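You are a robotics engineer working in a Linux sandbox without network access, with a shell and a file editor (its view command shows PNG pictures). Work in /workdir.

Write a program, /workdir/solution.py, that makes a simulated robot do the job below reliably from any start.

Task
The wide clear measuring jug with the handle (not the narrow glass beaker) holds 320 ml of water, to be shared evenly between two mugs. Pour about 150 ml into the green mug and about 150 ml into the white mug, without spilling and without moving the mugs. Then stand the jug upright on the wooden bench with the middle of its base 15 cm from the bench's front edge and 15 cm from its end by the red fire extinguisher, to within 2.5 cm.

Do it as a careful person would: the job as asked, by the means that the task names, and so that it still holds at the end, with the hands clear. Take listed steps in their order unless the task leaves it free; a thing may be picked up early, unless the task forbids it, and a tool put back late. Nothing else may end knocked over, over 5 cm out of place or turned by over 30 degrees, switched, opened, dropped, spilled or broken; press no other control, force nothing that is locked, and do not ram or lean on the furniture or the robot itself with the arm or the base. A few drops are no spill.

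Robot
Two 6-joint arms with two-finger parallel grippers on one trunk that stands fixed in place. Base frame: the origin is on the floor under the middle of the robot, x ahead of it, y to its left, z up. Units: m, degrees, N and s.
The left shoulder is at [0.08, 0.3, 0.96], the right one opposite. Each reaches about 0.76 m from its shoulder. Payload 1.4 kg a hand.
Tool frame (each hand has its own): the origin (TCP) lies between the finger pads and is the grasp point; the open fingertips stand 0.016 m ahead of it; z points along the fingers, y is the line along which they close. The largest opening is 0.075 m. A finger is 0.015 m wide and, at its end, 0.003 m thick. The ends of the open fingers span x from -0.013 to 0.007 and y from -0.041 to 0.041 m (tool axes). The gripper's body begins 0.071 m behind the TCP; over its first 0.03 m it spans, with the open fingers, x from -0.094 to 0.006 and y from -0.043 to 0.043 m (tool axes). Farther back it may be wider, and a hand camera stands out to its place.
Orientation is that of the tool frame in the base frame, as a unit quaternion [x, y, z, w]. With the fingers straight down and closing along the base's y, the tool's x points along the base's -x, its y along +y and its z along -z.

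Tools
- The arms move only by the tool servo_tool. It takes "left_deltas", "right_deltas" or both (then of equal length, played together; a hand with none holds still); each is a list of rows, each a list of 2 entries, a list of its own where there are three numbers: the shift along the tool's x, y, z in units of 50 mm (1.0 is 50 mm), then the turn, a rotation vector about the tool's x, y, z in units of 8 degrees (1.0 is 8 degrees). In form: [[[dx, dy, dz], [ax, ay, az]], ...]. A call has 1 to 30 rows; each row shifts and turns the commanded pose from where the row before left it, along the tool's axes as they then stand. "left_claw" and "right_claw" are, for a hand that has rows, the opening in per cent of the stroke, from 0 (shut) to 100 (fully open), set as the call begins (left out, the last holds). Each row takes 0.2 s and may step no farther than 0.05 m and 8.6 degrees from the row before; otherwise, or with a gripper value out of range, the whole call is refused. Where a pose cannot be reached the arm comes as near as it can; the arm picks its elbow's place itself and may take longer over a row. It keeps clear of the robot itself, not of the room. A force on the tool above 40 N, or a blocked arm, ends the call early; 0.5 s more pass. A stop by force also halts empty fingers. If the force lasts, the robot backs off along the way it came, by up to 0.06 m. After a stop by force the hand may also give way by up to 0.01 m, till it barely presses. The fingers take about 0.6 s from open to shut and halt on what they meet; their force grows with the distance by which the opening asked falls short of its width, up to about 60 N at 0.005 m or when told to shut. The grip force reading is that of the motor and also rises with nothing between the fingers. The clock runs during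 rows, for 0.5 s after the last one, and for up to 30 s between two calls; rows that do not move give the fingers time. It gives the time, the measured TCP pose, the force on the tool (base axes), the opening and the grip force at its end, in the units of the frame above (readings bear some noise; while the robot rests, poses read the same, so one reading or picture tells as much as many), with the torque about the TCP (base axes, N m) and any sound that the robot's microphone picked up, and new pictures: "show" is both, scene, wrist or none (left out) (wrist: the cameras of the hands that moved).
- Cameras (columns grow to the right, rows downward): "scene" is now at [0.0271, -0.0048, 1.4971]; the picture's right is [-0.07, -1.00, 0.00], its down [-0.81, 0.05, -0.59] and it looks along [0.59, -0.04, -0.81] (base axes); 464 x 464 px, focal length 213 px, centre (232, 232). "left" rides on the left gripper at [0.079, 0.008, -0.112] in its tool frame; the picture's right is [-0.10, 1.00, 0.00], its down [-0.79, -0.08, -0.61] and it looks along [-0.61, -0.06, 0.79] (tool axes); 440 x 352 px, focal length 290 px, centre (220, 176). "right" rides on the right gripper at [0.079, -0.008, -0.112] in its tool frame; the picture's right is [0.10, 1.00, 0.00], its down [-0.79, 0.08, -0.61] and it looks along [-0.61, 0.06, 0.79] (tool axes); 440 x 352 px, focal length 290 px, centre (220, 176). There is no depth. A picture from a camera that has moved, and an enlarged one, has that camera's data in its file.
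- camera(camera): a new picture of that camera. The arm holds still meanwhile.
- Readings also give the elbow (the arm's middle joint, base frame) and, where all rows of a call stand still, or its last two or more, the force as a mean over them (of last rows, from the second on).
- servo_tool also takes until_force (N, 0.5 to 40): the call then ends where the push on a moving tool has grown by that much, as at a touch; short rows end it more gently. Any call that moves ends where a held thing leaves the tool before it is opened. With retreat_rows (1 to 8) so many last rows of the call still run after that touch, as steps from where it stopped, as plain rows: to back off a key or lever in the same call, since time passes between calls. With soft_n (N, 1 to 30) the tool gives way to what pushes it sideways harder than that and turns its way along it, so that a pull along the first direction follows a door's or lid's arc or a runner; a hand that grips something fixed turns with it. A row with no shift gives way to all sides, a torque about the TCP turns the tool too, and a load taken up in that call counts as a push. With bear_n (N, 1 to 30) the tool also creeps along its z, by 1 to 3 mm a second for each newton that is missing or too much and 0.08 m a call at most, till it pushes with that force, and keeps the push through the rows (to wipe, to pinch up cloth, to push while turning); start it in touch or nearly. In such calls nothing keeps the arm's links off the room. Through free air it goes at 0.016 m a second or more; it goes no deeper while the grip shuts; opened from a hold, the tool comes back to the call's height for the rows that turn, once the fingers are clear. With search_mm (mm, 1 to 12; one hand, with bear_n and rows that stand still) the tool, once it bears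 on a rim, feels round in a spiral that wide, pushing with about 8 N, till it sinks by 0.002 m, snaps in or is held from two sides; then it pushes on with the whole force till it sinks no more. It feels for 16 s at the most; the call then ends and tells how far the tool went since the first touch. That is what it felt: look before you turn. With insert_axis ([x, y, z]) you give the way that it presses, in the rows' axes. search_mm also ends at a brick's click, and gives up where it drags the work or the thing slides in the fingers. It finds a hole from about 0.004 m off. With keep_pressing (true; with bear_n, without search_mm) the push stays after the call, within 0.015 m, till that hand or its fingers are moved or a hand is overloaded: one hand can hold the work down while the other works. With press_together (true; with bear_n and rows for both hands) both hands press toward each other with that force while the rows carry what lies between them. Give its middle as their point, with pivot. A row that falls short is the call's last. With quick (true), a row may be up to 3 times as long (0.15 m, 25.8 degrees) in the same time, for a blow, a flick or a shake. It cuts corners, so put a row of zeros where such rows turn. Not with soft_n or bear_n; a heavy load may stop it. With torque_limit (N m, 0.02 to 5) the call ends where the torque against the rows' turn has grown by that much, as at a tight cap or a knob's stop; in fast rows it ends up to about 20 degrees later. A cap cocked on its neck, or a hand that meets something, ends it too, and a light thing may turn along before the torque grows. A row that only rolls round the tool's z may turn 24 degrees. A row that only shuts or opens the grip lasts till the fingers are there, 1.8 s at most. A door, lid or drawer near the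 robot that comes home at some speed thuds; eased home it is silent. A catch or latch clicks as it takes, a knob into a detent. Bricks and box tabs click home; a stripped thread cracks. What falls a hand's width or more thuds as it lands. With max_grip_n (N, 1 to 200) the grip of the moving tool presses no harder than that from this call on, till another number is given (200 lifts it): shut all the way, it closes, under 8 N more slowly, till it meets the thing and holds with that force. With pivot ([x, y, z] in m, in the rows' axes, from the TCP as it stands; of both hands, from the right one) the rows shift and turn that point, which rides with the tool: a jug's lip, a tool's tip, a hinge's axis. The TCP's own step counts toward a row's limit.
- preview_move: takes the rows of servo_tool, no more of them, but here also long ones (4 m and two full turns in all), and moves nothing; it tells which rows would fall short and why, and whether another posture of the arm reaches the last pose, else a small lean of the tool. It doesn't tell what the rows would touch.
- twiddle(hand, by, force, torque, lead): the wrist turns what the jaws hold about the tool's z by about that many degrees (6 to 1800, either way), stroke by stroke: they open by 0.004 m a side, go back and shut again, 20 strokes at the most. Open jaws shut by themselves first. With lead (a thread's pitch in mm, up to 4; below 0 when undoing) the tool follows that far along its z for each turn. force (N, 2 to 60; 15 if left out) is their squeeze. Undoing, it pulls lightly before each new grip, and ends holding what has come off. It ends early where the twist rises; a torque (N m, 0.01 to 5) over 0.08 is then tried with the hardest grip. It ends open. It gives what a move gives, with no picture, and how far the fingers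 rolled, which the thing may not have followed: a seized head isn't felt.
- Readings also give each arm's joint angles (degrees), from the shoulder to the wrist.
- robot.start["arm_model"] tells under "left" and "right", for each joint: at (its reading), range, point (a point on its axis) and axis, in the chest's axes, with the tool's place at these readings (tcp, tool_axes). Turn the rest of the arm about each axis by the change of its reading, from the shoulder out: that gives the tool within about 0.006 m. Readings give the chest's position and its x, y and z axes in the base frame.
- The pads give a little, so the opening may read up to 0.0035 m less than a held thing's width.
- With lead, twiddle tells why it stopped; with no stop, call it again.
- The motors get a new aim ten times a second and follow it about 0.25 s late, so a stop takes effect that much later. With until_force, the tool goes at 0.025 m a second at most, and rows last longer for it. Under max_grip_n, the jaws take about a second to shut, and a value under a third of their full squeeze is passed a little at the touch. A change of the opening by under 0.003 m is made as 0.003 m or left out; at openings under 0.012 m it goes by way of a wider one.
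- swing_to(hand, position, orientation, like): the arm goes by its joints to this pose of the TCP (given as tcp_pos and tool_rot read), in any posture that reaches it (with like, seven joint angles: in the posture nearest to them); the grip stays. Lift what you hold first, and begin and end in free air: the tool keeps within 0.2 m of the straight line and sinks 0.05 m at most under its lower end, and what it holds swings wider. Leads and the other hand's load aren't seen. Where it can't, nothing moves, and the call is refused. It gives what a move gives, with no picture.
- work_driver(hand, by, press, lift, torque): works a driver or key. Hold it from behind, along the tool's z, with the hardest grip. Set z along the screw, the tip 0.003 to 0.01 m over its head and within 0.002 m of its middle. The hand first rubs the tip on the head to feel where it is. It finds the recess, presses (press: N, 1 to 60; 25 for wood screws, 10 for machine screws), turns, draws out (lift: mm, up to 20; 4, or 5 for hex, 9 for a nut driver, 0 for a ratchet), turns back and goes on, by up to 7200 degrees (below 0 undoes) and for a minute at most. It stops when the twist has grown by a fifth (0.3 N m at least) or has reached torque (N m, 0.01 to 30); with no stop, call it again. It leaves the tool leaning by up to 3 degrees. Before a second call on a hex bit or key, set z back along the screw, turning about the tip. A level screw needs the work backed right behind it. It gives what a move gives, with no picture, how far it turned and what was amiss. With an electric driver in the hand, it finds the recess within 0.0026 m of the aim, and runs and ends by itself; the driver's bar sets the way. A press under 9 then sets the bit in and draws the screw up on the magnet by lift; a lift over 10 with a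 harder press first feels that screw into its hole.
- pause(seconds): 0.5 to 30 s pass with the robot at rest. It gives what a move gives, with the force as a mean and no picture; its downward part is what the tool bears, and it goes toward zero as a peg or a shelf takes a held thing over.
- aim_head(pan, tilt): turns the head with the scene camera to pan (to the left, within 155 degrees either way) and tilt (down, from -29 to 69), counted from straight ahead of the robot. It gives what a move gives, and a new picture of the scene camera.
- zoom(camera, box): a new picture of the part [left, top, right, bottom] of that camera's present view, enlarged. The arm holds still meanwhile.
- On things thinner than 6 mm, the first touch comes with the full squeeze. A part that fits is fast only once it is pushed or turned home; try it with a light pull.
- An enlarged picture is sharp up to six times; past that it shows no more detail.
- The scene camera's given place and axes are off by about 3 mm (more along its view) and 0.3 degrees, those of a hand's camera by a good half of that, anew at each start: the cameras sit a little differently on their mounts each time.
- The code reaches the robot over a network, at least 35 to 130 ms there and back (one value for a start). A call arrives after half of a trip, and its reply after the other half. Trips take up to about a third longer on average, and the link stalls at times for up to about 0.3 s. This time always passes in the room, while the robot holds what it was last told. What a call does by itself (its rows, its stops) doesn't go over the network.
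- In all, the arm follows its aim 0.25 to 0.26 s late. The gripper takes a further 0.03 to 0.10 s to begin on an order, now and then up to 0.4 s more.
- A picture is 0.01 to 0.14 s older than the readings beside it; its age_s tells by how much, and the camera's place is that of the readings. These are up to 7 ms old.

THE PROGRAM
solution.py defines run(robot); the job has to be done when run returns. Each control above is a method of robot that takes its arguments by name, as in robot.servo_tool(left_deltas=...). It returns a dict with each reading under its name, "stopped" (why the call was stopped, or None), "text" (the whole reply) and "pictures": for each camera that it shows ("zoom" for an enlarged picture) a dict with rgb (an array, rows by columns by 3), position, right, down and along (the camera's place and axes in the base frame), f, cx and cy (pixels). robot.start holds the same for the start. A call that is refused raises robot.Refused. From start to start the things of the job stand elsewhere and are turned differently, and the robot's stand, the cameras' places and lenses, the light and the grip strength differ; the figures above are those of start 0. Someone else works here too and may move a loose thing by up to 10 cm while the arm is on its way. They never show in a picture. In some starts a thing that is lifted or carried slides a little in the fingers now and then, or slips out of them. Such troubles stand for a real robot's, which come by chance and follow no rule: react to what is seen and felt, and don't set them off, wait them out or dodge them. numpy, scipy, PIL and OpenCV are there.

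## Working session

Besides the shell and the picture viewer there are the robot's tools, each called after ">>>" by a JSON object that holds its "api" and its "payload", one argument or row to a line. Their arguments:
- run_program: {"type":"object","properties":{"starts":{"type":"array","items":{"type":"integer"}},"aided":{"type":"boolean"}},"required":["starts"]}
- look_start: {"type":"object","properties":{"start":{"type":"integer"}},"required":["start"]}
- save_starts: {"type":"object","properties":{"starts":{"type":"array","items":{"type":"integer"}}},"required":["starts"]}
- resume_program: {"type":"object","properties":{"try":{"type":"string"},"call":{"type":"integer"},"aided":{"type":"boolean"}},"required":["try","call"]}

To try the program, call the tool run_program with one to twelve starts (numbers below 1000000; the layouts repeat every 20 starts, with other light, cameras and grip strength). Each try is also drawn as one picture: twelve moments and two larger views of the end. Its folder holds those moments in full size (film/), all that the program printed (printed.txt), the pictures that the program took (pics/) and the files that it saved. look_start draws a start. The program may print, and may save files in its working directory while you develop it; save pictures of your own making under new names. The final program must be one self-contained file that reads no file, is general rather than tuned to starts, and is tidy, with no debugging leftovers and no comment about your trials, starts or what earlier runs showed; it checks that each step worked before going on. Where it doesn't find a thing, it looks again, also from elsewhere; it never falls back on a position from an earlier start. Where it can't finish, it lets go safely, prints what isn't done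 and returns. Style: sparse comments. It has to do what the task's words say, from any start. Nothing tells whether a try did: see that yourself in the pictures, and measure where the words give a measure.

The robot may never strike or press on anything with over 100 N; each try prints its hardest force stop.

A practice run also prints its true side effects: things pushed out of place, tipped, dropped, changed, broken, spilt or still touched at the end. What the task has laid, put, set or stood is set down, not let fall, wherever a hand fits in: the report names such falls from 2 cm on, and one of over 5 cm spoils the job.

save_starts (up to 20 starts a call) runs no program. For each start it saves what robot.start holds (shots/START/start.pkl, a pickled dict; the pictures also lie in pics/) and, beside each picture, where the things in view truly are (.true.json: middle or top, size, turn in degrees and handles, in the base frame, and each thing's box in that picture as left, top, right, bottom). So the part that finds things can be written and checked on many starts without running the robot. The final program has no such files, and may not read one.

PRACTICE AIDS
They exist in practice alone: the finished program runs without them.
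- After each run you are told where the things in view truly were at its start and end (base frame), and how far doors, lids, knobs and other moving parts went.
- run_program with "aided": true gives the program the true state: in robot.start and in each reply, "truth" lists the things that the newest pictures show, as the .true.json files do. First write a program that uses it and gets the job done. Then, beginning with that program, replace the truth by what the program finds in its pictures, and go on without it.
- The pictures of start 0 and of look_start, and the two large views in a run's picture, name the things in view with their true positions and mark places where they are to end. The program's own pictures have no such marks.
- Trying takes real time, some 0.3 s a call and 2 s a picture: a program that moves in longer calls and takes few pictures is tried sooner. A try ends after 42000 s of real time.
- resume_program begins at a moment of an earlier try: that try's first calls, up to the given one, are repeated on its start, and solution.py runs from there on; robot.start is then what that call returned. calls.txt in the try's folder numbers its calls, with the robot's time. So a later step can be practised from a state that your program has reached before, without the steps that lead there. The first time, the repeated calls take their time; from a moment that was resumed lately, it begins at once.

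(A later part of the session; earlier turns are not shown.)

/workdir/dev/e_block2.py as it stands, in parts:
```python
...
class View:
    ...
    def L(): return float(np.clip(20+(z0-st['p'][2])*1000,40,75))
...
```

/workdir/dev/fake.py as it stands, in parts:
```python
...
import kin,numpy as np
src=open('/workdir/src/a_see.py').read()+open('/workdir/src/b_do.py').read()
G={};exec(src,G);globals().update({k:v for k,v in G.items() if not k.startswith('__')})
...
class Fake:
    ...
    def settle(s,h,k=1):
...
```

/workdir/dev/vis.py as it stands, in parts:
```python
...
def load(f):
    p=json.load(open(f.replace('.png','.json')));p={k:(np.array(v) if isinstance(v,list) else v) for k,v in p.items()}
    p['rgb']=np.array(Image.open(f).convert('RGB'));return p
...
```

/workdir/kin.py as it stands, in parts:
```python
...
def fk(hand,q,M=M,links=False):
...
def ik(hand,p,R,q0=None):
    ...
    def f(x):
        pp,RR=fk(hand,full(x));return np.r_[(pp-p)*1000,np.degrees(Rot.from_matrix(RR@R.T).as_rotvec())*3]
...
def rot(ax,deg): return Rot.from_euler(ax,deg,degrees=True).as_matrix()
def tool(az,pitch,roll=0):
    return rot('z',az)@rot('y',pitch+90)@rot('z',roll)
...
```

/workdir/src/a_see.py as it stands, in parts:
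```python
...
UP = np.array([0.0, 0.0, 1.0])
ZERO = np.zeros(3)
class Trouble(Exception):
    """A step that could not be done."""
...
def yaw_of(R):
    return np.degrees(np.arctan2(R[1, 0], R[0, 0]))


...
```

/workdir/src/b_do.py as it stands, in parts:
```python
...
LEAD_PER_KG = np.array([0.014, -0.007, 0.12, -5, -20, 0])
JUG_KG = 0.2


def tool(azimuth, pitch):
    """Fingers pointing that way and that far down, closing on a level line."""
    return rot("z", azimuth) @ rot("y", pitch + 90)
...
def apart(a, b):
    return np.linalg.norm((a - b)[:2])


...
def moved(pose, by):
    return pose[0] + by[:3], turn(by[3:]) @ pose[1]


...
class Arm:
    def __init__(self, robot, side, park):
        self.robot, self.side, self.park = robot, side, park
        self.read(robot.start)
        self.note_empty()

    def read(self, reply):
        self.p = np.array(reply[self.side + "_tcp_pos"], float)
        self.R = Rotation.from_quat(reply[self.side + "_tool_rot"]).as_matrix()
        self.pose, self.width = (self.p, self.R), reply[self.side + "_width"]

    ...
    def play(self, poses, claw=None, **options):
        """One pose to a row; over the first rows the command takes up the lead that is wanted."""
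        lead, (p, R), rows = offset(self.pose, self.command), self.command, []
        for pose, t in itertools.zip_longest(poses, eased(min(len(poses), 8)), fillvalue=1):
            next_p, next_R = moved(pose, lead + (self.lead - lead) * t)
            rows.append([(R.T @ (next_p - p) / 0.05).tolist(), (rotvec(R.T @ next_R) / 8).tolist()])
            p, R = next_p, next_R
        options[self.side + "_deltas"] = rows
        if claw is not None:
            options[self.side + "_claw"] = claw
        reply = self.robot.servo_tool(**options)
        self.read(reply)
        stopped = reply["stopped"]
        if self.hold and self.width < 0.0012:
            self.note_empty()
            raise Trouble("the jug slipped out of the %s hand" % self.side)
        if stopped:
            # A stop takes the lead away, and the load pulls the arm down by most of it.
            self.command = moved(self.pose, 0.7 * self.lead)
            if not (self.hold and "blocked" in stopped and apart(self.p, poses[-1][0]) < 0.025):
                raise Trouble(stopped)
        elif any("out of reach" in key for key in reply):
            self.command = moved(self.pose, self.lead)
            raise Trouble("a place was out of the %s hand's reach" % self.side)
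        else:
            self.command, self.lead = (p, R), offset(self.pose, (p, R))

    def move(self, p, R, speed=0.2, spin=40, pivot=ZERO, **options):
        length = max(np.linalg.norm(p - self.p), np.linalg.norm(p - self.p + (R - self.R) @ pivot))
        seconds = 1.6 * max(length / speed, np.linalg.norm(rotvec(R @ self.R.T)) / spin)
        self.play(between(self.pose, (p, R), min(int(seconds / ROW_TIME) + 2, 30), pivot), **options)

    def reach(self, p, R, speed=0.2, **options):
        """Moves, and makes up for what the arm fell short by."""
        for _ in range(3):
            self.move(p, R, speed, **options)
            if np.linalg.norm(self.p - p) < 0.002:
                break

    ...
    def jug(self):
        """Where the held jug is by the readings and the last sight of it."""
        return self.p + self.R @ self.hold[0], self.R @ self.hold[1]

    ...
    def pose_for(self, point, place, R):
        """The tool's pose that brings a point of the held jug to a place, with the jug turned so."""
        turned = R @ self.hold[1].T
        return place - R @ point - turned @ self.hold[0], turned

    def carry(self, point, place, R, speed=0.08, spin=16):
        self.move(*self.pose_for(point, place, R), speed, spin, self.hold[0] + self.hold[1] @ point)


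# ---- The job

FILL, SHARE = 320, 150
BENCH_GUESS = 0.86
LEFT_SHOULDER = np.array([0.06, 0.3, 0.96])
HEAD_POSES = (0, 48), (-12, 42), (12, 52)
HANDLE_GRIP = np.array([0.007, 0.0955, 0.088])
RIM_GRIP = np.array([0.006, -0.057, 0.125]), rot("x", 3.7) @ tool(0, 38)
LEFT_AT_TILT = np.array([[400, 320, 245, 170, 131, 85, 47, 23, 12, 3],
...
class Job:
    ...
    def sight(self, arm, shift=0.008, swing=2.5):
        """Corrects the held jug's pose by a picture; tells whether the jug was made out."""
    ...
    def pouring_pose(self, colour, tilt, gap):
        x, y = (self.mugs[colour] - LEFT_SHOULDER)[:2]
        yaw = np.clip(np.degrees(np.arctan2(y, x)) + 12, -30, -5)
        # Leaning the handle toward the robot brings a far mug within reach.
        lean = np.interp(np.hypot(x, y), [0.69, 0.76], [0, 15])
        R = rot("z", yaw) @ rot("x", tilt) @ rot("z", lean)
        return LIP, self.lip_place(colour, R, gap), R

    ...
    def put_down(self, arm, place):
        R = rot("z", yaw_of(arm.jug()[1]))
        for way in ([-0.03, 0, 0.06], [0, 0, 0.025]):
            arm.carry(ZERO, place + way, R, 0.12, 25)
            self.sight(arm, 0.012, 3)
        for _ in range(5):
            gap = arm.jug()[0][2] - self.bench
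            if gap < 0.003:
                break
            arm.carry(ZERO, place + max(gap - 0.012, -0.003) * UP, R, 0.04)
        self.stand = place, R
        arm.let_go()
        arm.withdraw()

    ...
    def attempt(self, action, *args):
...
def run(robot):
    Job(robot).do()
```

```bash
cd /workdir && python3 - <<'E'
import pickle,numpy as np
from scipy.spatial.transform import Rotation as Ro
np.set_printoptions(precision=1,suppress=True,linewidth=200)
D=pickle.load(open('runs/026_start7010/dbg.pkl','rb'))
for i,(n,k,r) in enumerate(D['log']):
    if i+1>=94 and i+1<=120:
        if 'right_tool_rot' not in r: print(i+1,n,list(r)); continue
        R=Ro.from_quat(r['right_tool_rot']).as_matrix()
        print(i+1,n,len(k.get('right_deltas',[])),r['time'],np.array(r['right_tcp_pos'])*1000,'pitch %.1f az %.1f'%(np.degrees(np.arcsin(-R[2,2])),np.degrees(np.arctan2(R[1,2],R[0,2]))),r['right_joint angles'],r['right_ft_force'])
print(D['log'][99][2]['text'])
print(D['start'].get('arm_model',{}).get('right'))
E
python3 - <<'E'
import json,glob,pickle,numpy as np
for n in range(20):
    T=json.load(open(glob.glob(f'/workdir/shots/{n}/pics/*scene*.true.json')[0]));T=T if isinstance(T,list) else T['things']
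    s=pickle.load(open(f'/workdir/shots/{n}/start.pkl','rb'))
    b=[o for o in T if o['name'].startswith('wash bench')][0]
    print(n,b['top'],[(o['name'][:10],np.round(o['centre'][:2],2).tolist()) for o in T if 'centre' in o and o['centre'][1]<-0.1 and o['centre'][2]>0.8])
E
```

```text
94 zoom ['stopped', 'text', '4.64 times; it has an f, cx and cy of its own']
95 camera ['stopped', 'text', 'taken']
96 servo_tool 3 203.8 [ 419.1  -63.5 1105.4] pitch 40.1 az 33.2 [32.9, 2.7, 0.0, 84.9, 42.6, 89.6, 3.6] [-5.0, -2.1, -7.4]
97 servo_tool 15 207.4 [ 407.4 -306.5 1101.9] pitch 41.8 az 3.0 [-4.1, -13.4, 0.0, 99.2, 46.3, 84.8, 3.7] [0.9, 1.5, -3.5]
98 servo_tool 19 211.8 [ 649.  -310.5 1040.4] pitch 40.4 az 1.5 [-2.1, 40.7, 0.0, 47.1, 42.6, 87.2, 3.7] [-9.3, -1.4, -5.3]
99 zoom ['stopped', 'text', '5.95 times; it has an f, cx and cy of its own']
100 servo_tool 5 216.1 [ 679.1 -302.4  996.8] pitch 44.4 az 0.5 [-0.7, 61.1, 0.0, 17.1, 56.3, 89.0, 3.0] [4.0, -0.4, -1.1]
101 zoom ['stopped', 'text', '5.95 times; it has an f, cx and cy of its own']
102 camera ['stopped', 'text', 'taken']
103 servo_tool 4 220.8 [ 657.6 -301.9 1021.5] pitch 41.8 az -0.0 [-0.5, 44.3, 0.0, 44.4, 43.1, 89.7, 2.8] [-6.4, -1.6, -4.6]
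104 zoom ['stopped', 'text', '5.95 times; it has an f, cx and cy of its own']
105 servo_tool 6 228.4 [ 671.5 -301.3 1017.6] pitch 43.7 az -0.4 [-0.3, 59.1, 0.0, 16.3, 58.4, 90.0, 2.5] [1.9, -0.9, -1.0]
106 zoom ['stopped', 'text', '5.95 times; it has an f, cx and cy of its own']
107 camera ['stopped', 'text', 'taken']
108 servo_tool 3 236.0 [ 656.6 -302.2 1011.7] pitch 44.0 az -0.4 [-0.4, 46.5, 0.0, 41.5, 46.0, 90.0, 2.4] [9.2, 0.4, 0.7]
109 zoom ['stopped', 'text', '5.95 times; it has an f, cx and cy of its own']
110 servo_tool 5 244.2 [ 674.1 -301.5 1034.9] pitch 41.2 az -0.1 [-0.3, 58.0, 0.0, 15.8, 57.4, 90.0, 2.5] [-1.0, 0.8, 0.0]
111 zoom ['stopped', 'text', '5.95 times; it has an f, cx and cy of its own']
112 camera ['stopped', 'text', 'taken']
113 servo_tool 3 248.8 [ 651.1 -301.7 1002.7] pitch 45.8 az -0.1 [-0.4, 46.3, 0.0, 42.8, 46.6, 89.9, 2.6] [6.1, 0.7, -0.2]
114 zoom ['stopped', 'text', '5.95 times; it has an f, cx and cy of its own']
115 servo_tool 4 253.0 [ 672.3 -301.7 1010.7] pitch 44.4 az -0.3 [-0.4, 59.6, 0.0, 16.6, 58.2, 89.9, 3.1] [2.4, -0.2, -1.5]
116 zoom ['stopped', 'text', '5.95 times; it has an f, cx and cy of its own']
117 camera ['stopped', 'text', 'taken']
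118 servo_tool 4 257.8 [ 647.8 -302.4 1017.8] pitch 44.3 az -0.5 [-0.4, 44.1, 0.0, 44.1, 46.2, 90.0, 3.0] [-8.5, -0.6, -7.4]
119 zoom ['stopped', 'text', '5.95 times; it has an f, cx and cy of its own']
120 servo_tool 6 266.0 [ 673.6 -298.6 1050.5] pitch 39.3 az 0.9 [-0.3, 56.3, 0.0, 16.4, 56.6, 89.1, 2.4] [-5.4, 0.7, -1.1]
time: 216.1
left_tcp_pos: [0.3574, 0.3604, 1.0321]
left_tool_rot: [-0.037, 0.824, 0.027, 0.565]
left_ft_force: [-0.5, -1.0, -1.7]
left_ft_torque: [0.02, 0.01, 0.07]
left_width: 0.0335
left_grip_force: 0.0
left_joint angles: [-16.5, -41.7, 0.0, 144.7, 8.4, 79.6, -4.2]
left_elbow: [-0.0891, 0.2561, 1.1571]
right_tcp_pos: [0.6791, -0.3024, 0.9968]
right_tool_rot: [0.027, 0.922, 0.015, 0.387]
right_ft_force: [4.0, -0.4, -1.1]
right_ft_torque: [-0.03, 0.15, -0.02]
right_width: 0.007
right_grip_force: 40.4
right_joint angles: [-0.7, 61.1, 0.0, 17.1, 56.3, 89.0, 3.0]
right_elbow: [0.3111, -0.3031, 1.0879]
right hand out of reach, approached as far as the arm can: row 5 (row 5: the arm is stretched; short by 0.006 m and 0.0 degrees)
right joints allow a turn about the tool's z of: [110.0, -120.0]
chest position: [0.0002, 0.0, 0.96]
chest axes: [[1.0, 0.0, 0.0], [0.0, 1.0, 0.0], [0.0, 0.0, 1.0]]
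head pan, tilt: [0.1, 48.0]
{'at': [0.19, 26.77, 0.0, 93.41, 60.59, 89.57, -0.3], 'range': [[-148.0, 173.0], [-88.0, 118.0], [0.0, 0.0], [2.0, 175.0], [-88.0, 88.0], [2.0, 178.0], [-118.0, 118.0]], 'point': [[0.06, -0.3, -0.0409], [0.08, -0.2999, 0.0], [0.08, -0.2999, 0.0], [0.1989, -0.2995, 0.2357], [0.4409, -0.2987, 0.1644], [0.4794, -0.2986, 0.0898], [0.4394, -0.2985, 0.0551]], 'axis': [[0.0, 0.0, 1.0], [-0.0033, 1.0, 0.0], [0.0, 0.0, 0.0], [-0.0033, 1.0, 0.0], [-0.0033, 1.0, 0.0], [-0.9999, -0.0033, 0.0136], [-0.0137, 0.0075, -0.9999]], 'slides': [False, False, False, False, False, False, False], 'tcp': [0.3936, -0.2979, -0.0753], 'tool_axes': [[-0.9999, -0.0085, 0.0136], [-0.0084, 0.9999, 0.0076], [-0.0137, 0.0075, -0.9999]]}
0 [0.79, 0.11, 0.86] [('mug', [0.54, -0.14]), ('kettle swi', [0.8, -0.23])]
1 [0.79, 0.11, 0.86] [('mug', [0.55, -0.12])]
2 [0.79, 0.21, 0.86] [('kettle swi', [0.8, -0.13])]
3 [0.79, 0.11, 0.86] [('mug', [0.59, -0.11]), ('kettle swi', [0.8, -0.23])]
4 [0.79, 0.16, 0.86] [('kettle swi', [0.8, -0.18])]
5 [0.79, 0.16, 0.86] []
6 [0.79, 0.16, 0.86] [('mug', [0.6, -0.11]), ('kettle swi', [0.8, -0.18])]
7 [0.79, 0.11, 0.86] [('mug', [0.55, -0.11]), ('kettle swi', [0.8, -0.23])]
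8 [0.79, 0.21, 0.86] [('kettle swi', [0.8, -0.13])]
9 [0.79, 0.11, 0.86] [('mug', [0.55, -0.14])]
10 [0.84, 0.16, 0.86] []
11 [0.79, 0.16, 0.86] [('kettle swi', [0.8, -0.18])]
12 [0.79, 0.16, 0.86] [('mug', [0.57, -0.1])]
13 [0.79, 0.11, 0.86] [('mug', [0.6, -0.12])]
14 [0.79, 0.16, 0.86] [('kettle swi', [0.8, -0.18])]
15 [0.79, 0.16, 0.86] [('kettle swi', [0.8, -0.18])]
16 [0.79, 0.21, 0.86] [('kettle swi', [0.8, -0.13])]
17 [0.79, 0.16, 0.86] [('kettle swi', [0.8, -0.18])]
18 [0.79, 0.16, 0.86] [('kettle swi', [0.8, -0.18])]
19 [0.79, 0.21, 0.86] []
```

```bash
cd /workdir && python3 - <<'E'
import kin,numpy as np
from kin import rot,tool
np.set_printoptions(precision=0,suppress=True,linewidth=200)
def margin(p,R):
    q,e=kin.ik('right',p,R,[0,40,0,50,40,90,0]);L=kin.fk('right',q,links=True)
    return (.5163-np.linalg.norm(L[4]-L[1]))*1000-e,q
for goal in ([.68,-.25],[.68,-.2],[.68,-.3],[.63,-.25]):
  print(goal)
  for pitch in (26,32,38,44):
    out=[]
    for az in (10,0,-10,-15,-20,-25,-30,-40):
        S=rot('z',az);p=np.r_[goal,.86+.025+.012]+S@[.006,-.057,.125];R=S@rot('x',3.7)@tool(0,pitch)
        m,q=margin(p,R);out.append('%d:%.0f(%.0f)'%(az,m,q[3]))
    print(' pitch',pitch,*out)
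E
```

```text
[0.68, -0.25]
 pitch 26 10:44(62) 0:58(68) -10:66(72) -15:68(73) -20:68(73) -25:67(73) -30:64(71) -40:52(66)
 pitch 32 10:21(46) 0:34(56) -10:42(61) -15:45(62) -20:45(62) -25:44(62) -30:42(60) -40:32(54)
 pitch 38 10:-2(14) 0:9(36) -10:18(44) -15:21(46) -20:22(47) -25:22(47) -30:20(46) -40:12(38)
 pitch 44 10:-17(14) 0:-9(14) -10:-4(14) -15:-2(14) -20:-1(14) -25:-1(14) -30:-1(14) -40:-5(14)
[0.68, -0.2]
 pitch 26 10:46(62) 0:57(68) -10:62(71) -15:63(71) -20:61(70) -25:59(69) -30:54(67) -40:39(58)
 pitch 32 10:22(47) 0:33(55) -10:39(59) -15:40(59) -20:39(59) -25:37(57) -30:33(55) -40:19(45)
 pitch 38 10:-1(14) 0:9(35) -10:15(42) -15:17(43) -20:17(43) -25:15(41) -30:12(38) -40:1(19)
 pitch 44 10:-16(14) 0:-9(14) -10:-5(14) -15:-4(14) -20:-4(14) -25:-4(14) -30:-5(14) -40:-10(14)
[0.68, -0.3]
 pitch 26 10:38(58) 0:54(67) -10:64(72) -15:68(73) -20:69(74) -25:70(74) -30:68(73) -40:60(70)
 pitch 32 10:15(41) 0:30(53) -10:41(60) -15:44(62) -20:46(63) -25:47(63) -30:46(63) -40:39(59)
 pitch 38 10:-5(14) 0:6(31) -10:17(43) -15:20(46) -20:23(48) -25:24(49) -30:23(48) -40:18(44)
 pitch 44 10:-20(14) 0:-11(14) -10:-5(14) -15:-3(14) -20:-1(14) -25:-0(14) -30:0(17) -40:-2(14)
[0.63, -0.25]
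 pitch 26 10:88(82) 0:102(87) -10:109(90) -15:111(90) -20:111(90) -25:110(90) -30:106(89) -40:94(84)
 pitch 32 10:64(72) 0:78(77) -10:86(81) -15:88(82) -20:88(82) -25:87(81) -30:84(80) -40:74(76)
 pitch 38 10:40(59) 0:53(66) -10:61(70) -15:63(71) -20:64(72) -25:64(71) -30:62(71) -40:53(66)
 pitch 44 10:14(41) 0:27(51) -10:36(57) -15:39(59) -20:40(59) -25:41(60) -30:40(59) -40:33(55)
```

```bash
cd /workdir && for d in runs/017_* runs/018_* runs/021_* runs/026_*; do [ -f $d/dbg.pkl ] && python3 - "$d" <<'E'
import sys,pickle,numpy as np
from scipy.spatial.transform import Rotation as Ro
d=sys.argv[1]
D=pickle.load(open(d+'/dbg.pkl','rb'))
rows=[]
for i,(n,k,r) in enumerate(D['log']):
    if n=='servo_tool' and 'right_deltas' in k and r['right_width']<.012 and r['right_tcp_pos'][0]>.55:
        R=Ro.from_quat(r['right_tool_rot']).as_matrix()
        rows.append('%.0f/%.0f'%(np.degrees(np.arcsin(-R[2,2])),r['right_joint angles'][3]))
print(d[5:],*rows[:8])
E
done
```

```text
017_start24 38/73 38/70 36/72 38/74 38/74
017_start25 45/69 44/58 43/61 44/64 45/65
017_start26 37/76 36/74 35/75 36/77 36/79 36/79
017_start28 35/74 37/66 38/66 38/69 37/72 37/72
017_start29 39/71 39/66 39/69 39/72 39/73
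017_start30 41/47 40/32 41/35 41/41 41/40
017_start33 36/73 35/71 34/73 35/75 35/77 35/77
017_start36 41/69 41/64 39/65 41/67 40/70 40/70
018_start123457 38/74 37/70 36/73 37/76 37/76
018_start12347 38/70 39/66 38/70 38/72 38/72
018_start332 47/69 46/46 50/46 50/51 48/56 47/58 48/57 48/57
018_start40100 39/69 39/68 38/71 37/75 37/75
018_start4015 37/72 40/62 40/63 41/65 39/68 39/69 39/69
018_start5221 42/66 44/56 44/59 44/62 44/63
018_start598 39/76 40/69 38/71 39/74 40/74
018_start650011 37/73 41/58 43/58 43/62 43/63
018_start77342 35/75 36/73 34/75 35/78 35/78
018_start88874 36/75 39/63 41/66 39/70 40/70
018_start903 37/74 37/72 36/74 36/76 37/77
018_start999999 39/72 41/59 43/63 43/64
021_start2014 36/86 35/82 34/85 35/88 35/88 35/89 35/87 35/85
021_start3018 40/81 43/68 45/71 44/74 44/74 38/81 38/79 40/68
021_start6206 39/82 39/80 37/81 38/83 39/85 39/85 37/87 37/85
021_start7010 42/58 46/30 47/34 47/39 46/44 46/44 46/44 46/43
021_start8801 43/76 42/72 41/74 42/77 41/79 41/79 40/79 40/76
026_start1409 39/69 39/68 38/69 39/71 38/73 38/73
026_start3018 40/72 39/68 40/72 39/75 39/75
026_start6206 39/73 38/71 37/73 38/76 38/76
026_start7010 40/47 44/17 42/44 44/16 44/42 41/16 46/43 44/17
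026_start88874 36/74 39/63 40/65 41/68 40/69
026_start903 37/74 37/72 36/75 36/78 36/77
```

```bash
cd /workdir && for s in 6206 903; do echo == $s; grep -E "lip|TIP|WATER|STOPPED|mug score" runs/026_start$s/dbg.txt | cut -c1-170; done
```

```text
== 6206
  5    8.8 FIT finder<search<find_mug mug score 0.84 at [556.1  68.7 864.5] moved [-3.9  0.7  4.5] [-0.  0. -0.] tilt 0.0 yaw -0.0 
  7    8.8 FIT finder<search<find_mug mug score 0.90 at [ 612.9 -109.1  869.2] moved [-7.1 -1.1  9.2] [-0.  0. -0.] tilt 0.0 yaw -0.0 
 36   62.6 FIT finder<search<find_mug mug score 0.84 at [555.8  68.7 864.8] moved [-0.2  0.1  0.2] [-0. -0.  0.] tilt 0.0 yaw 0.0 
 37   62.6 FIT finder<search<find_mug mug score 0.90 at [ 612.8 -108.9  869.2] moved [-0.   0.1  0. ] [-0. -0.  0.] tilt 0.0 yaw 0.0 
 38   74.0 left 20 err [ 1.4 -1.1 13.7] [-0.8 -1.1  0. ] w 0.0089 tilt 36.5 base z 120 lip [  3.2  23.7 101.9] lead 47
 41   74.0 FIT finder<search<find_mug mug score 0.84 at [555.8  68.6 864.8] moved [-0.  -0.1  0.1] [0. 0. 0.] tilt 0.0 yaw 0.0 
 42   80.5 left 6 err [ 0.4 -0.3  2.7] [-0.3 -0.2 -0.4] w 0.0089 tilt 44.7 base z 109 lip [ 0.3 25.1 69.4] lead 44
 45   80.5 FIT finder<search<find_mug mug score 0.84 at [555.8  68.6 864.8] moved [ 0.  0. -0.] [-0.  0.  0.] tilt 0.0 yaw 0.0 
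 46   91.6 left 30 err [ 3.1 -3.  -5.1] [ 0.6 -0.8 -0. ] w 0.0089 tilt 56.2 base z 110 lip [ 4.8 21.8 39.1] lead 49
 46   91.6 TIP green 182
 49   95.3 FIT finder<search<find_mug mug score 0.84 at [556.   68.6 864.7] moved [ 0.1  0.  -0.1] [-0.  0. -0.] tilt 0.0 yaw -0.0 
 49   95.3 WATER 121.22620652039602
 50  103.8 left 30 err [ 2.5 -3.6  0.1] [ 0.5 -1.6  0.4] w 0.0089 tilt 56.9 base z 116 lip [ 6.7 20.7 43.6] lead 44
 50  103.8 TIP green 174.51620652039603
 53  107.5 FIT finder<search<find_mug mug score 0.84 at [555.8  68.6 864.7] moved [-0.2 -0.   0.1] [-0. -0.  0.] tilt 0.0 yaw 0.0 
 53  107.5 WATER 150.08958902525228
 54  111.4 left 7 err [ 2.1  0.7 -2.5] [0.  0.1 0.1] w 0.0089 tilt 56.8 base z 164 lip [ 8.9 21.4 92.1] lead 47
 56  111.4 FIT finder<search<find_mug mug score 0.84 at [555.8  68.6 864.7] moved [ 0.  0. -0.] [ 0. -0.  0.] tilt 0.0 yaw 0.0 
 57  111.4 FIT finder<search<find_mug mug score 0.90 at [ 612.8 -109.   869.1] moved [-0.1 -0.1 -0. ] [-0. -0.  0.] tilt 0.0 yaw 0.0 
 58  122.7 left 22 err [-3.4  3.2 14.4] [ 0.7 -1.6  0. ] w 0.0089 tilt 57.1 base z 145 lip [ 5.5 29.3 67.2] lead 32
 61  122.7 FIT finder<search<find_mug mug score 0.90 at [ 612.9 -109.1  869.1] moved [ 0.1 -0.  -0.1] [-0. -0.  0.] tilt 0.0 yaw 0.0 
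 62  128.9 left 4 err [-0.7 -2.3  3.5] [-0.   0.1 -0.5] w 0.0089 tilt 59.9 base z 131 lip [ 2.9 21.2 46. ] lead 29
 65  128.9 FIT finder<search<find_mug mug score 0.89 at [ 612.8 -109.   869.2] moved [-0.1  0.   0.1] [-0. -0.  0.] tilt 0.0 yaw 0.0 
 66  140.6 left 30 err [ 4.4 -3.4 -6.8] [ 0.  -1.5  0.2] w 0.0086 tilt 71.5 base z 151 lip [13.  18.7 33. ] lead 36
 66  140.6 TIP white 12.91041097474772
 69  144.2 FIT finder<search<find_mug mug score 0.89 at [ 612.8 -109.1  869.2] moved [-0. -0.  0.] [-0. -0. -0.] tilt 0.0 yaw -0.0 
 69  144.2 WATER 150.08958902525228
 70  147.5 left 4 err [0.7 0.2 3.5] [-0.1 -0.2 -0.1] w 0.0086 tilt 71.5 base z 176 lip [14.1 18.7 58.2] lead 32
113  235.1 FIT finder<search<find_mug mug score 0.84 at [555.9  68.6 864.7] moved [0.1 0.  0. ] [-0.  0.  0.] tilt 0.0 yaw 0.0 
113  235.1 WATER 150.08958902525228
114  235.1 FIT finder<search<find_mug mug score 0.89 at [ 613. -109.  869.] moved [ 0.2  0.  -0.2] [-0. -0. -0.] tilt 0.0 yaw -0.0 
114  235.1 WATER 151.05170177541416
== 903
  5    9.0 FIT finder<search<find_mug mug score 0.89 at [582.8  15.5 859.8] moved [-1.2 -0.5 -0.2] [-0.  0.  0.] tilt 0.0 yaw 0.0 
  7    9.0 FIT finder<search<find_mug mug score 0.98 at [ 569.1 -109.3  863.3] moved [-2.9 -1.3  3.3] [-0.  0.  0.] tilt 0.0 yaw 0.0 
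 34   62.4 FIT finder<search<find_mug mug score 0.89 at [582.7  15.5 859.8] moved [-0.1 -0.   0.1] [-0. -0.  0.] tilt 0.0 yaw 0.0 
 35   62.4 FIT finder<search<find_mug mug score 0.97 at [ 569.  -109.3  863.3] moved [-0.1 -0.  -0. ] [-0. -0.  0.] tilt 0.0 yaw 0.0 
 36   74.1 left 20 err [0.5 0.3 7.5] [-0.7 -0.7  0.2] w 0.0097 tilt 36.5 base z 115 lip [ 4.1 24.8 95.9] lead 59
 39   74.1 FIT finder<search<find_mug mug score 0.89 at [582.9  15.5 859.7] moved [ 0.2 -0.  -0.1] [-0.  0. -0.] tilt 0.0 yaw -0.0 
 40   80.7 left 6 err [ 3.2 -2.9  9.8] [-0.7 -1.  -0.4] w 0.0097 tilt 44.7 base z 116 lip [ 5.8 21.8 76.8] lead 49
 43   80.7 FIT finder<search<find_mug mug score 0.89 at [582.9  15.5 859.7] moved [ 0. -0. -0.] [-0.  0. -0.] tilt 0.0 yaw -0.0 
 44   92.1 left 30 err [ 3.2 -3.3 -3.5] [ 0.4 -1.5  0.2] w 0.0097 tilt 56.3 base z 112 lip [ 8.5 21.1 40.9] lead 53
 44   92.1 TIP green 182
 47   95.9 FIT finder<search<find_mug mug score 0.88 at [582.7  15.4 859.8] moved [-0.2 -0.   0.2] [-0. -0. -0.] tilt 0.0 yaw -0.0 
 47   95.9 WATER 134.69578502266228
 48  104.5 left 30 err [ 3.1 -3.4 -1.5] [ 0.3 -1.8 -0.1] w 0.0095 tilt 55.8 base z 113 lip [ 8.2 20.9 43.2] lead 50
 48  104.5 TIP green 187.98578502266227
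 51  108.2 FIT finder<search<find_mug mug score 0.89 at [582.8  15.4 859.7] moved [ 0.1  0.  -0.1] [0. 0. 0.] tilt 0.0 yaw 0.0 
 51  108.2 WATER 149.1274762750904
 52  112.0 left 7 err [ 2.9 -1.  -0.9] [-0.   0.1  0. ] w 0.0097 tilt 55.8 base z 165 lip [11.  19.8 95.7] lead 52
 54  112.0 FIT finder<search<find_mug mug score 0.89 at [582.9  15.4 859.6] moved [ 0.1  0.  -0.1] [-0.  0.  0.] tilt 0.0 yaw 0.0 
 55  112.0 FIT finder<search<find_mug mug score 0.97 at [ 569.1 -109.3  863.2] moved [ 0.1  0.  -0. ] [-0. -0. -0.] tilt 0.0 yaw -0.0 
 56  124.2 left 14 err [-2.6  3.2 10.4] [ 0.5 -0.8  0.4] w 0.0095 tilt 56.4 base z 184 lip [  6.6  28.4 109. ] lead 41
 59  124.2 FIT finder<search<find_mug mug score 0.97 at [ 569.2 -109.3  863.1] moved [ 0.1 -0.  -0.1] [-0. -0.  0.] tilt 0.0 yaw 0.0 
 60  130.6 left 4 err [-0.3 -0.8  8.2] [-0.5 -0.5 -0.4] w 0.0095 tilt 59.7 base z 177 lip [ 6.6 23.2 93.3] lead 33
 63  130.6 FIT finder<search<find_mug mug score 0.97 at [ 569.1 -109.3  863.2] moved [-0.  0.  0.] [-0. -0.  0.] tilt 0.0 yaw 0.0 
 64  144.8 left 30 err [ 2.  -4.5 -3.3] [ 0.3 -1.7  0.1] w 0.0094 tilt 71.8 base z 176 lip [13.3 20.9 58.2] lead 37
 64  144.8 TIP white 13.872523724909598
 67  148.6 FIT finder<search<find_mug mug score 0.98 at [ 569.1 -109.3  863.2] moved [-0. -0.  0.] [-0. -0. -0.] tilt 0.0 yaw -0.0 
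 67  148.6 WATER 146.24113802460477
111  238.3 FIT finder<search<find_mug mug score 0.89 at [582.9  15.5 859.7] moved [-0.1  0.1  0.1] [-0.  0.  0.] tilt 0.0 yaw 0.0 
111  238.3 WATER 149.1274762750904
112  238.3 FIT finder<search<find_mug mug score 0.98 at [ 568.9 -109.3  863.5] moved [-0.2  0.1  0.3] [-0. -0. -0.] tilt 0.0 yaw -0.0 
112  238.3 WATER 146.24113802460477
```

```bash
cd /workdir && python3 - <<'E'
import kin,numpy as np
from kin import rot,tool
for side,s in (('right',-1),):
  for goal in ([.68,-.25],[.68,-.2],[.68,-.3],[.63,-.25]):
    out=[]
    for pitch in (32,38,44):
      for az in (8,0,-8):
        S=rot('z',az);p=np.r_[goal,.86+.01]+S@[.006,-.057,.125];R=S@rot('x',3.7)@tool(0,pitch)
        q,e=kin.ik(side,p,R,[0,40,0,50,40,90,0]);L=kin.fk(side,q,links=True)
        out.append('%.0f/%.0f(%.0f)'%(np.linalg.norm(L[4]-L[1])*1000+e,1000*np.linalg.norm(p+R@[-.044,0,-.24]-[.08,-.3,.96]),q[3]))
    print(goal,*out)
E
python3 - <<'E'
import pickle,glob,numpy as np
from scipy.spatial.transform import Rotation as Ro
for d in sorted(glob.glob('/workdir/runs/0[12]*_start7010')+glob.glob('/workdir/runs/017_start30')+glob.glob('/workdir/runs/018_start332')):
    D=pickle.load(open(d+'/dbg.pkl','rb'));o=[]
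    for n,k,r in D['log']:
        if n=='servo_tool' and 'right_deltas' in k and r['right_width']<.012 and r['right_tcp_pos'][0]>.55:
            R=Ro.from_quat(r['right_tool_rot']).as_matrix()
            o.append('%.0f(%.0f)'%(1000*np.linalg.norm(r['right_tcp_pos']+R@[-.044,0,-.24]-[.08,-.3,.96]),r['right_joint angles'][3]))
    print(d[14:],*o[:10])
E
```

```text
[0.68, -0.25] 481/482(57) 470/470(63) 463/463(66) 505/506(38) 494/495(47) 487/487(53) 524/530(14) 518/520(14) 512/512(29)
[0.68, -0.2] 480/480(57) 471/471(62) 466/467(65) 504/504(39) 495/495(47) 489/490(51) 524/529(14) 518/520(14) 514/514(25)
[0.68, -0.3] 486/489(53) 474/475(60) 465/465(65) 510/512(31) 498/499(44) 489/489(51) 527/536(14) 520/524(14) 514/514(25)
[0.63, -0.25] 436/437(79) 425/426(83) 418/419(86) 460/461(68) 450/450(72) 443/443(76) 485/486(54) 475/475(60) 468/468(64)
017_start30 495(47) 510(32) 508(35) 501(41) 503(40)
018_start332 458(69) 495(46) 496(46) 490(51) 482(56) 478(58) 480(57) 480(57)
021_start7010 479(58) 511(30) 508(34) 504(39) 498(44) 499(44) 498(44) 499(43) 478(58) 483(55)
024_start7010
025_start7010
026_start7010 495(47) 516(17) 498(44) 516(16) 501(42) 516(16) 500(43) 516(17) 498(44) 516(16)
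```

```bash
cd /workdir && cp src/b_do.py dev/b_do_v6.py && python3 - <<'E'
p='src/b_do.py';s=open(p).read()
def rep(a,b):
    global s
    assert s.count(a)==1,a
    s=s.replace(a,b)
rep('''JUG_KG = 0.2
''','''JUG_KG = 0.2
# With its wrist farther than SPAN from the shoulder, an arm is too straight to be steady.
SHOULDERS = {"left": np.array([0.08, 0.3, 0.96]), "right": np.array([0.08, -0.3, 0.96])}
WRIST, SPAN = np.array([-0.044, 0, -0.24]), 0.497
''')
rep('''        self.robot, self.side, self.park = robot, side, park
''','''        self.robot, self.side, self.park, self.span = robot, side, park, SPAN
''')
rep('''            self.command = moved(self.pose, self.lead)
            raise Trouble("a place''','''            self.command, self.span = moved(self.pose, self.lead), self.span - 0.008
            raise Trouble("a place''')
rep('''        self.move(*self.pose_for(point, place, R), speed, spin, self.hold[0] + self.hold[1] @ point)
''','''        self.move(*self.pose_for(point, place, R), speed, spin, self.hold[0] + self.hold[1] @ point)

    def within_reach(self, place, upright):
        """The held jug's pose at a place; at the end of the reach it leans a little, then falls short."""
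        def excess(R):
            p, R = self.pose_for(ZERO, place, R)
            return max(np.linalg.norm(p + R @ WRIST - SHOULDERS[self.side]) - self.span, 0)

        R = rot("y", -min(excess(upright) / 0.006, 4)) @ upright
        return place + [-excess(R), 0, -0.05 * R[0, 2]], R
''')
rep('''        R = rot("z", yaw_of(arm.jug()[1]))
        for way in ([-0.03, 0, 0.06], [0, 0, 0.025]):
            arm.carry(ZERO, place + way, R, 0.12, 25)
            self.sight(arm, 0.012, 3)
        for _ in range(5):
            gap = arm.jug()[0][2] - self.bench
            if gap < 0.003:
                break
            arm.carry(ZERO, place + max(gap - 0.012, -0.003) * UP, R, 0.04)
        self.stand = place, R
''','''        upright = rot("z", yaw_of(arm.jug()[1]))
        for way, speed in (([-0.03, 0, 0.06], 0.12), ([0, 0, 0.025], 0.07)):
            arm.carry(ZERO, *arm.within_reach(place + way, upright), speed, 25)
            self.sight(arm, 0.012, 3)
        place, R = arm.within_reach(place, upright)
        for _ in range(5):
            gap = arm.jug()[0][2] - place[2]
            if gap < 0.003:
                break
            arm.carry(ZERO, place + max(gap - 0.012, -0.003) * UP, R, 0.04)
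        self.stand = place, upright
''')
rep('''        for _ in range(3):
            if self.right.hold:
                self.attempt(self.put_down, self.right, self.goal)
''','''        for nearer in (0, 0.04, 0.08):
            if self.right.hold:
                self.attempt(self.put_down, self.right, self.goal - [nearer, 0, 0])
''')
rep('''LEFT_SHOULDER = np.array([0.06, 0.3, 0.96])
''','')
rep('''        x, y = (self.mugs[colour] - LEFT_SHOULDER)[:2]
        yaw = np.clip(np.degrees(np.arctan2(y, x)) + 12, -30, -5)
        # Leaning the handle toward the robot brings a far mug within reach.
        lean = np.interp(np.hypot(x, y), [0.69, 0.76], [0, 15])
''','''        x, y = (self.mugs[colour] - SHOULDERS["left"])[:2]
        yaw = np.clip(np.degrees(np.arctan2(y, x)) + 13, -30, -5)
        # Leaning the handle toward the robot brings a far mug within reach.
        lean = np.interp(np.hypot(x, y), [0.673, 0.743], [0, 15])
''')
open(p,'w').write(s)
E
python3 dev/fake.py 'range(20)' 2>&1 | grep -v Done; python3 dev/fake.py '[10]' v | tail -14
```

```text
0 calls 43 clear 12 ik 0.0 q4min 51 j5 59 j7 85 17l18:27 18l4:28
1 calls 43 clear 12 ik 0.0 q4min 56 j5 60 j7 84 
2 calls 43 clear 12 ik 0.0 q4min 71 j5 59 j7 83 
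3 calls 43 clear 12 ik 0.0 q4min 60 j5 60 j7 84 
4 calls 43 clear 12 ik 0.0 q4min 52 j5 59 j7 84 17l18:28 18l4:29
5 calls 43 clear 12 ik 0.0 q4min 64 j5 60 j7 84 
6 calls 43 clear 12 ik 0.0 q4min 52 j5 59 j7 84 19l30:29 20l24:29
7 calls 43 clear 12 ik 0.0 q4min 69 j5 60 j7 84 
8 calls 43 clear 12 ik 0.0 q4min 67 j5 59 j7 83 
9 calls 43 clear 12 ik 0.0 q4min 44 j5 60 j7 85 17l18:18 18l4:19 19l30:23 20l24:25
10 calls 43 clear 12 ik 0.0 q4min 47 j5 61 j7 83 17l17:22 18l4:23 19l30:26 20l24:27 36r19:28 37r7:22 38r4:23 39r4:28 40r8:29 41r7:29 42r13:29
11 calls 43 clear 12 ik 0.0 q4min 67 j5 60 j7 84 
12 calls 41 clear 12 ik 0.0 q4min 71 j5 62 j7 85 
13 calls 43 clear 12 ik 0.0 q4min 52 j5 60 j7 84 19l30:29 20l24:29
14 calls 43 clear 12 ik 0.0 q4min 64 j5 61 j7 83 
15 calls 43 clear 12 ik 0.0 q4min 71 j5 59 j7 83 
16 calls 43 clear 12 ik 0.0 q4min 71 j5 60 j7 84 
17 calls 43 clear 12 ik 0.0 q4min 71 j5 60 j7 83 
18 calls 43 clear 12 ik 0.0 q4min 63 j5 60 j7 83 
19 calls 43 clear 12 ik 0.0 q4min 71 j5 59 j7 82 
34 right 4 [ 413.4  -46.2 1107.2] jug [378.6   0.4 982.5] 0.5 -30 clear 12 
35 right 15 [ 402.8 -307.2 1110. ] jug [ 400. -250.  985.] 0.0 -63 clear 12 
36 right 19 [ 652.4 -307.  1041. ] jug [ 648.1 -249.4  916.2] 0.7 -63 clear 12 
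37 right 7 [ 682.5 -307.2 1010.1] jug [ 680.  -250.   885.1] 0.2 -63 clear 12 
38 right 4 [ 682.8 -307.2  998.1] jug [ 680.  -250.   873.1] 0.0 -63 clear 12 
39 right 4 [ 682.8 -307.2  986.1] jug [ 680.  -250.   861.1] 0.0 -63 clear 12 
40 right 8 [ 682.8 -307.2  985.4] jug [ 679.6 -249.9  860.4] 0.1 -63 clear 12 
41 right 7 [ 682.8 -307.2  986.1] jug [ 679.6 -249.9  860.4] 0.1 -63 clear 12 
42 right 13 [ 635.5 -307.  1055. ] jug [ 679.6 -249.9  860.4] 0.1 -63 clear 12 
43 right 16 [ 280. -580. 1050.] jug [ 679.6 -249.9  860.4] 0.1 -63 clear 12 
Done: the green mug holds about 136 ml.
Done: the white mug holds about 159 ml.
Done: the jug stands 0 mm from its place.
10 calls 43 clear 12 ik 0.0 q4min 47 j5 61 j7 83 17l17:22 18l4:23 19l30:26 20l24:27 36r19:28 37r7:22 38r4:23 39r4:28 40r8:29 41r7:29 42r13:29
```

```bash
cd /workdir && cat > dev/fake2.py <<'E'
import sys;sys.path.insert(0,'/workdir/dev')
from fake import *
import io,contextlib
class Slid(Fake):
    def servo_tool(s,**k):
        r=Fake.servo_tool(s,**k)
        h=s.side
        if h in s.hold and not s.done and s.jug[0][2]>.88 and len(s.hold)==1:
            s.done=True;S=rot('y',s.ang);s.hold[h]=S@s.hold[h][0],S@s.hold[h][1];s.settle(h)
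        return r
side=sys.argv[1]
for n in eval(sys.argv[2]):
  for ang in eval(sys.argv[3]):
    f=Slid(n);f.side,f.ang,f.done=side,ang,False
    with contextlib.redirect_stdout(io.StringIO()) as o: run(f)
    print(n,ang,'calls',f.n,'ik %.1f'%f.worst,'q4min %.0f j5 %.0f j7 %.0f'%(f.qmin,f.j5,f.j7),'end %.0f'%(1000*apart(f.jug[0],f.goal)),' '.join('%d%s%d:%.0f'%(k,v[1],v[2],v[0]) for k,v in f.mg.items() if v[0]<18),flush=True)
E
(python3 dev/fake2.py left '[9,10,13,0]' '[-20,-10,10,20]' > /tmp/l.txt &  python3 dev/fake2.py right '[10,0]' '[-20,-12,-6,6,12,20]' > /tmp/r.txt; wait); cat /tmp/l.txt; echo; cat /tmp/r.txt; nproc
```

```text
9 -20 calls 43 ik 24.0 q4min 14 j5 60 j7 85 end 0 17l18:-24 18l4:-23 19l30:-20 20l24:-16
9 -10 calls 43 ik 4.6 q4min 14 j5 60 j7 85 end 0 17l18:-5 18l4:-4 19l30:-1 20l24:3
9 10 calls 43 ik 0.0 q4min 58 j5 60 j7 85 end 0 
9 20 calls 43 ik 0.0 q4min 65 j5 69 j7 84 end 0 
10 -20 calls 43 ik 21.9 q4min 14 j5 61 j7 83 end 0 17l17:-22 18l4:-21 19l30:-18 20l24:-15
10 -10 calls 43 ik 2.1 q4min 14 j5 61 j7 82 end 0 17l17:-2 18l4:-1 19l30:3 20l24:5
10 10 calls 43 ik 0.0 q4min 48 j5 61 j7 83 end 0 
10 20 calls 43 ik 0.0 q4min 48 j5 69 j7 82 end 0 
13 -20 calls 43 ik 15.3 q4min 14 j5 60 j7 85 end 0 17l17:-15 18l4:-15 19l30:-14 20l24:-14
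13 -10 calls 43 ik 0.0 q4min 32 j5 60 j7 84 end 0 17l17:7 18l4:7 19l30:7 20l24:7
13 10 calls 43 ik 0.0 q4min 62 j5 60 j7 84 end 0 
13 20 calls 43 ik 0.0 q4min 67 j5 69 j7 84 end 0 
0 -20 calls 43 ik 18.2 q4min 14 j5 59 j7 84 end 0 16l6:12 17l18:-18 18l4:-18 19l30:-14 20l24:-10
0 -10 calls 43 ik 0.0 q4min 24 j5 59 j7 85 end 0 17l18:2 18l4:3 19l30:7 20l24:11
0 10 calls 43 ik 0.0 q4min 63 j5 59 j7 85 end 0 
0 20 calls 43 ik 0.0 q4min 69 j5 69 j7 84 end 0 

10 -20 calls 58 ik 10.4 q4min 14 j5 87 j7 83 end 2 34r11:-10 35r17:-10 36r13:7 37r7:7 38r5:10 39r4:11 40r8:14 41r7:14 42r13:-1 43r15:2 53r4:16 54r4:17 55r8:18 56r7:18 57r13:18
10 -12 calls 58 ik 0.0 q4min 37 j5 66 j7 83 end 2 36r16:14 37r6:15 38r5:13 39r4:14 40r8:16 41r7:16 42r13:11 43r15:14 53r4:16 54r4:17 55r8:18 56r7:18 57r13:18
10 -6 calls 43 ik 0.0 q4min 42 j5 61 j7 83 end 2 38r4:16 39r4:17 40r8:18 41r7:18 42r13:18
10 6 calls 43 ik 0.0 q4min 47 j5 61 j7 83 end 0 
10 12 calls 43 ik 0.0 q4min 47 j5 61 j7 83 end 0 
10 20 calls 43 ik 0.0 q4min 47 j5 61 j7 83 end 0 
0 -20 calls 43 ik 10.3 q4min 14 j5 87 j7 85 end 6 34r11:-10 35r19:-10 36r12:14 37r7:14 38r5:15 39r4:16 42r13:2 43r13:6
0 -12 calls 43 ik 0.0 q4min 38 j5 66 j7 85 end 1 42r13:11 43r14:15
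0 -6 calls 43 ik 0.0 q4min 51 j5 59 j7 85 end 0 
0 6 calls 43 ik 0.0 q4min 51 j5 59 j7 85 end 0 
0 12 calls 43 ik 0.0 q4min 51 j5 59 j7 85 end 0 
0 20 calls 43 ik 0.0 q4min 51 j5 59 j7 85 end 0 
2
```

```bash
cd /workdir && python3 - <<'E'
import pickle,glob,numpy as np
for d in sorted(glob.glob('/workdir/runs/01[78]_*')+glob.glob('/workdir/runs/02*')):
    try: D=pickle.load(open(d+'/dbg.pkl','rb'))
    except Exception as e: continue
    o=[]
    for h in D.get('hand',[]):
        if h['side']=='left' and h['hold'] is not None:
            z=h['hold'][1].T[:,2]   # tool z in jug frame
            o.append('%.0f'%np.degrees(np.arcsin(-z[2])))
    print(d[14:],*o[:40])
E
```

```text
017_start24 7 8 8 8 8 5 5 5 2 2
017_start25 4 5 6 6 7 7 7 5 5
017_start26 10 11 11 11 11 11 12 12 10 11
017_start28 2 3 3 3 3 3 3 3 3 3
017_start29 6 6 7 7 7 8 8 8 6 6
017_start30 13 13 13 13 13 12 12 12 13 13
017_start33 9 9 9 9 9 9 9 9 9 9
017_start36 7 8 8 8 8 3 3 3 2 2
018_start123457 12 12 11 11 11 7 7 7 7 7 7
018_start12347 8 8 8 8 8 8 8 8 8 5 5
018_start332 11 11 11 11 11 10 10 10 10 5 5
018_start40100 1 4 4 4 4 2 2 2 3 3
018_start4015 8 9 9 9 9 4 4 4 5 5
018_start5221 7 4 4 4 4 -4 -4 -4 -4 -4 -4
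018_start598 10 9 8 8 8 8 8 8 8 7 7
018_start650011 11 11 11 11 11 10 10 10 10 4 4
018_start77342 5 5 6 6 6 6 6 6 6 6
018_start88874 6 6 5 5 5 4 4 4 7 7
018_start903 5 4 4 4 4 3 3 3 6 7
018_start999999 9 9 9 9 9 8 8 8 9 9
021_start2014 14 13 13 13 13 15 12 12 12 12 15 15
021_start3018 10 10 10 10 10 -4 -4 -5 -5 -4 -4
021_start6206 -4 -3 -3 -3 -3 -9 -8 -8 -13 -13
021_start7010 13 13 12 12 12 12 -10 -10 -10 -11 -11
021_start8801 6 3 3 3 3 5 1 1 1 -3 -2
022_start40100 19 19 19
022_start6206 22 22 22
022_start88874 24 24 24
023_start40100 9 9 9
023_start6206 9 9 9
023_start88874 13 13 13
024_start3018
024_start6206
024_start7010
024_start88874
025_start2003
025_start6206
025_start7010
025_start903
026_start1409 6 4 4 4 5 5 5 3 3
026_start3018 11 11 11 11 11 11 11 11 12 12
026_start6206 8 5 5 5 5 5 5 5 4 4
026_start7010 12 12 12 12 12 12 11 11 13 13
026_start88874 -3 -3 -6 -6 -6 -11 -12 -12 -14 -14
026_start903 7 4 4 4 4 -4 -4 -4 -3 -3
```

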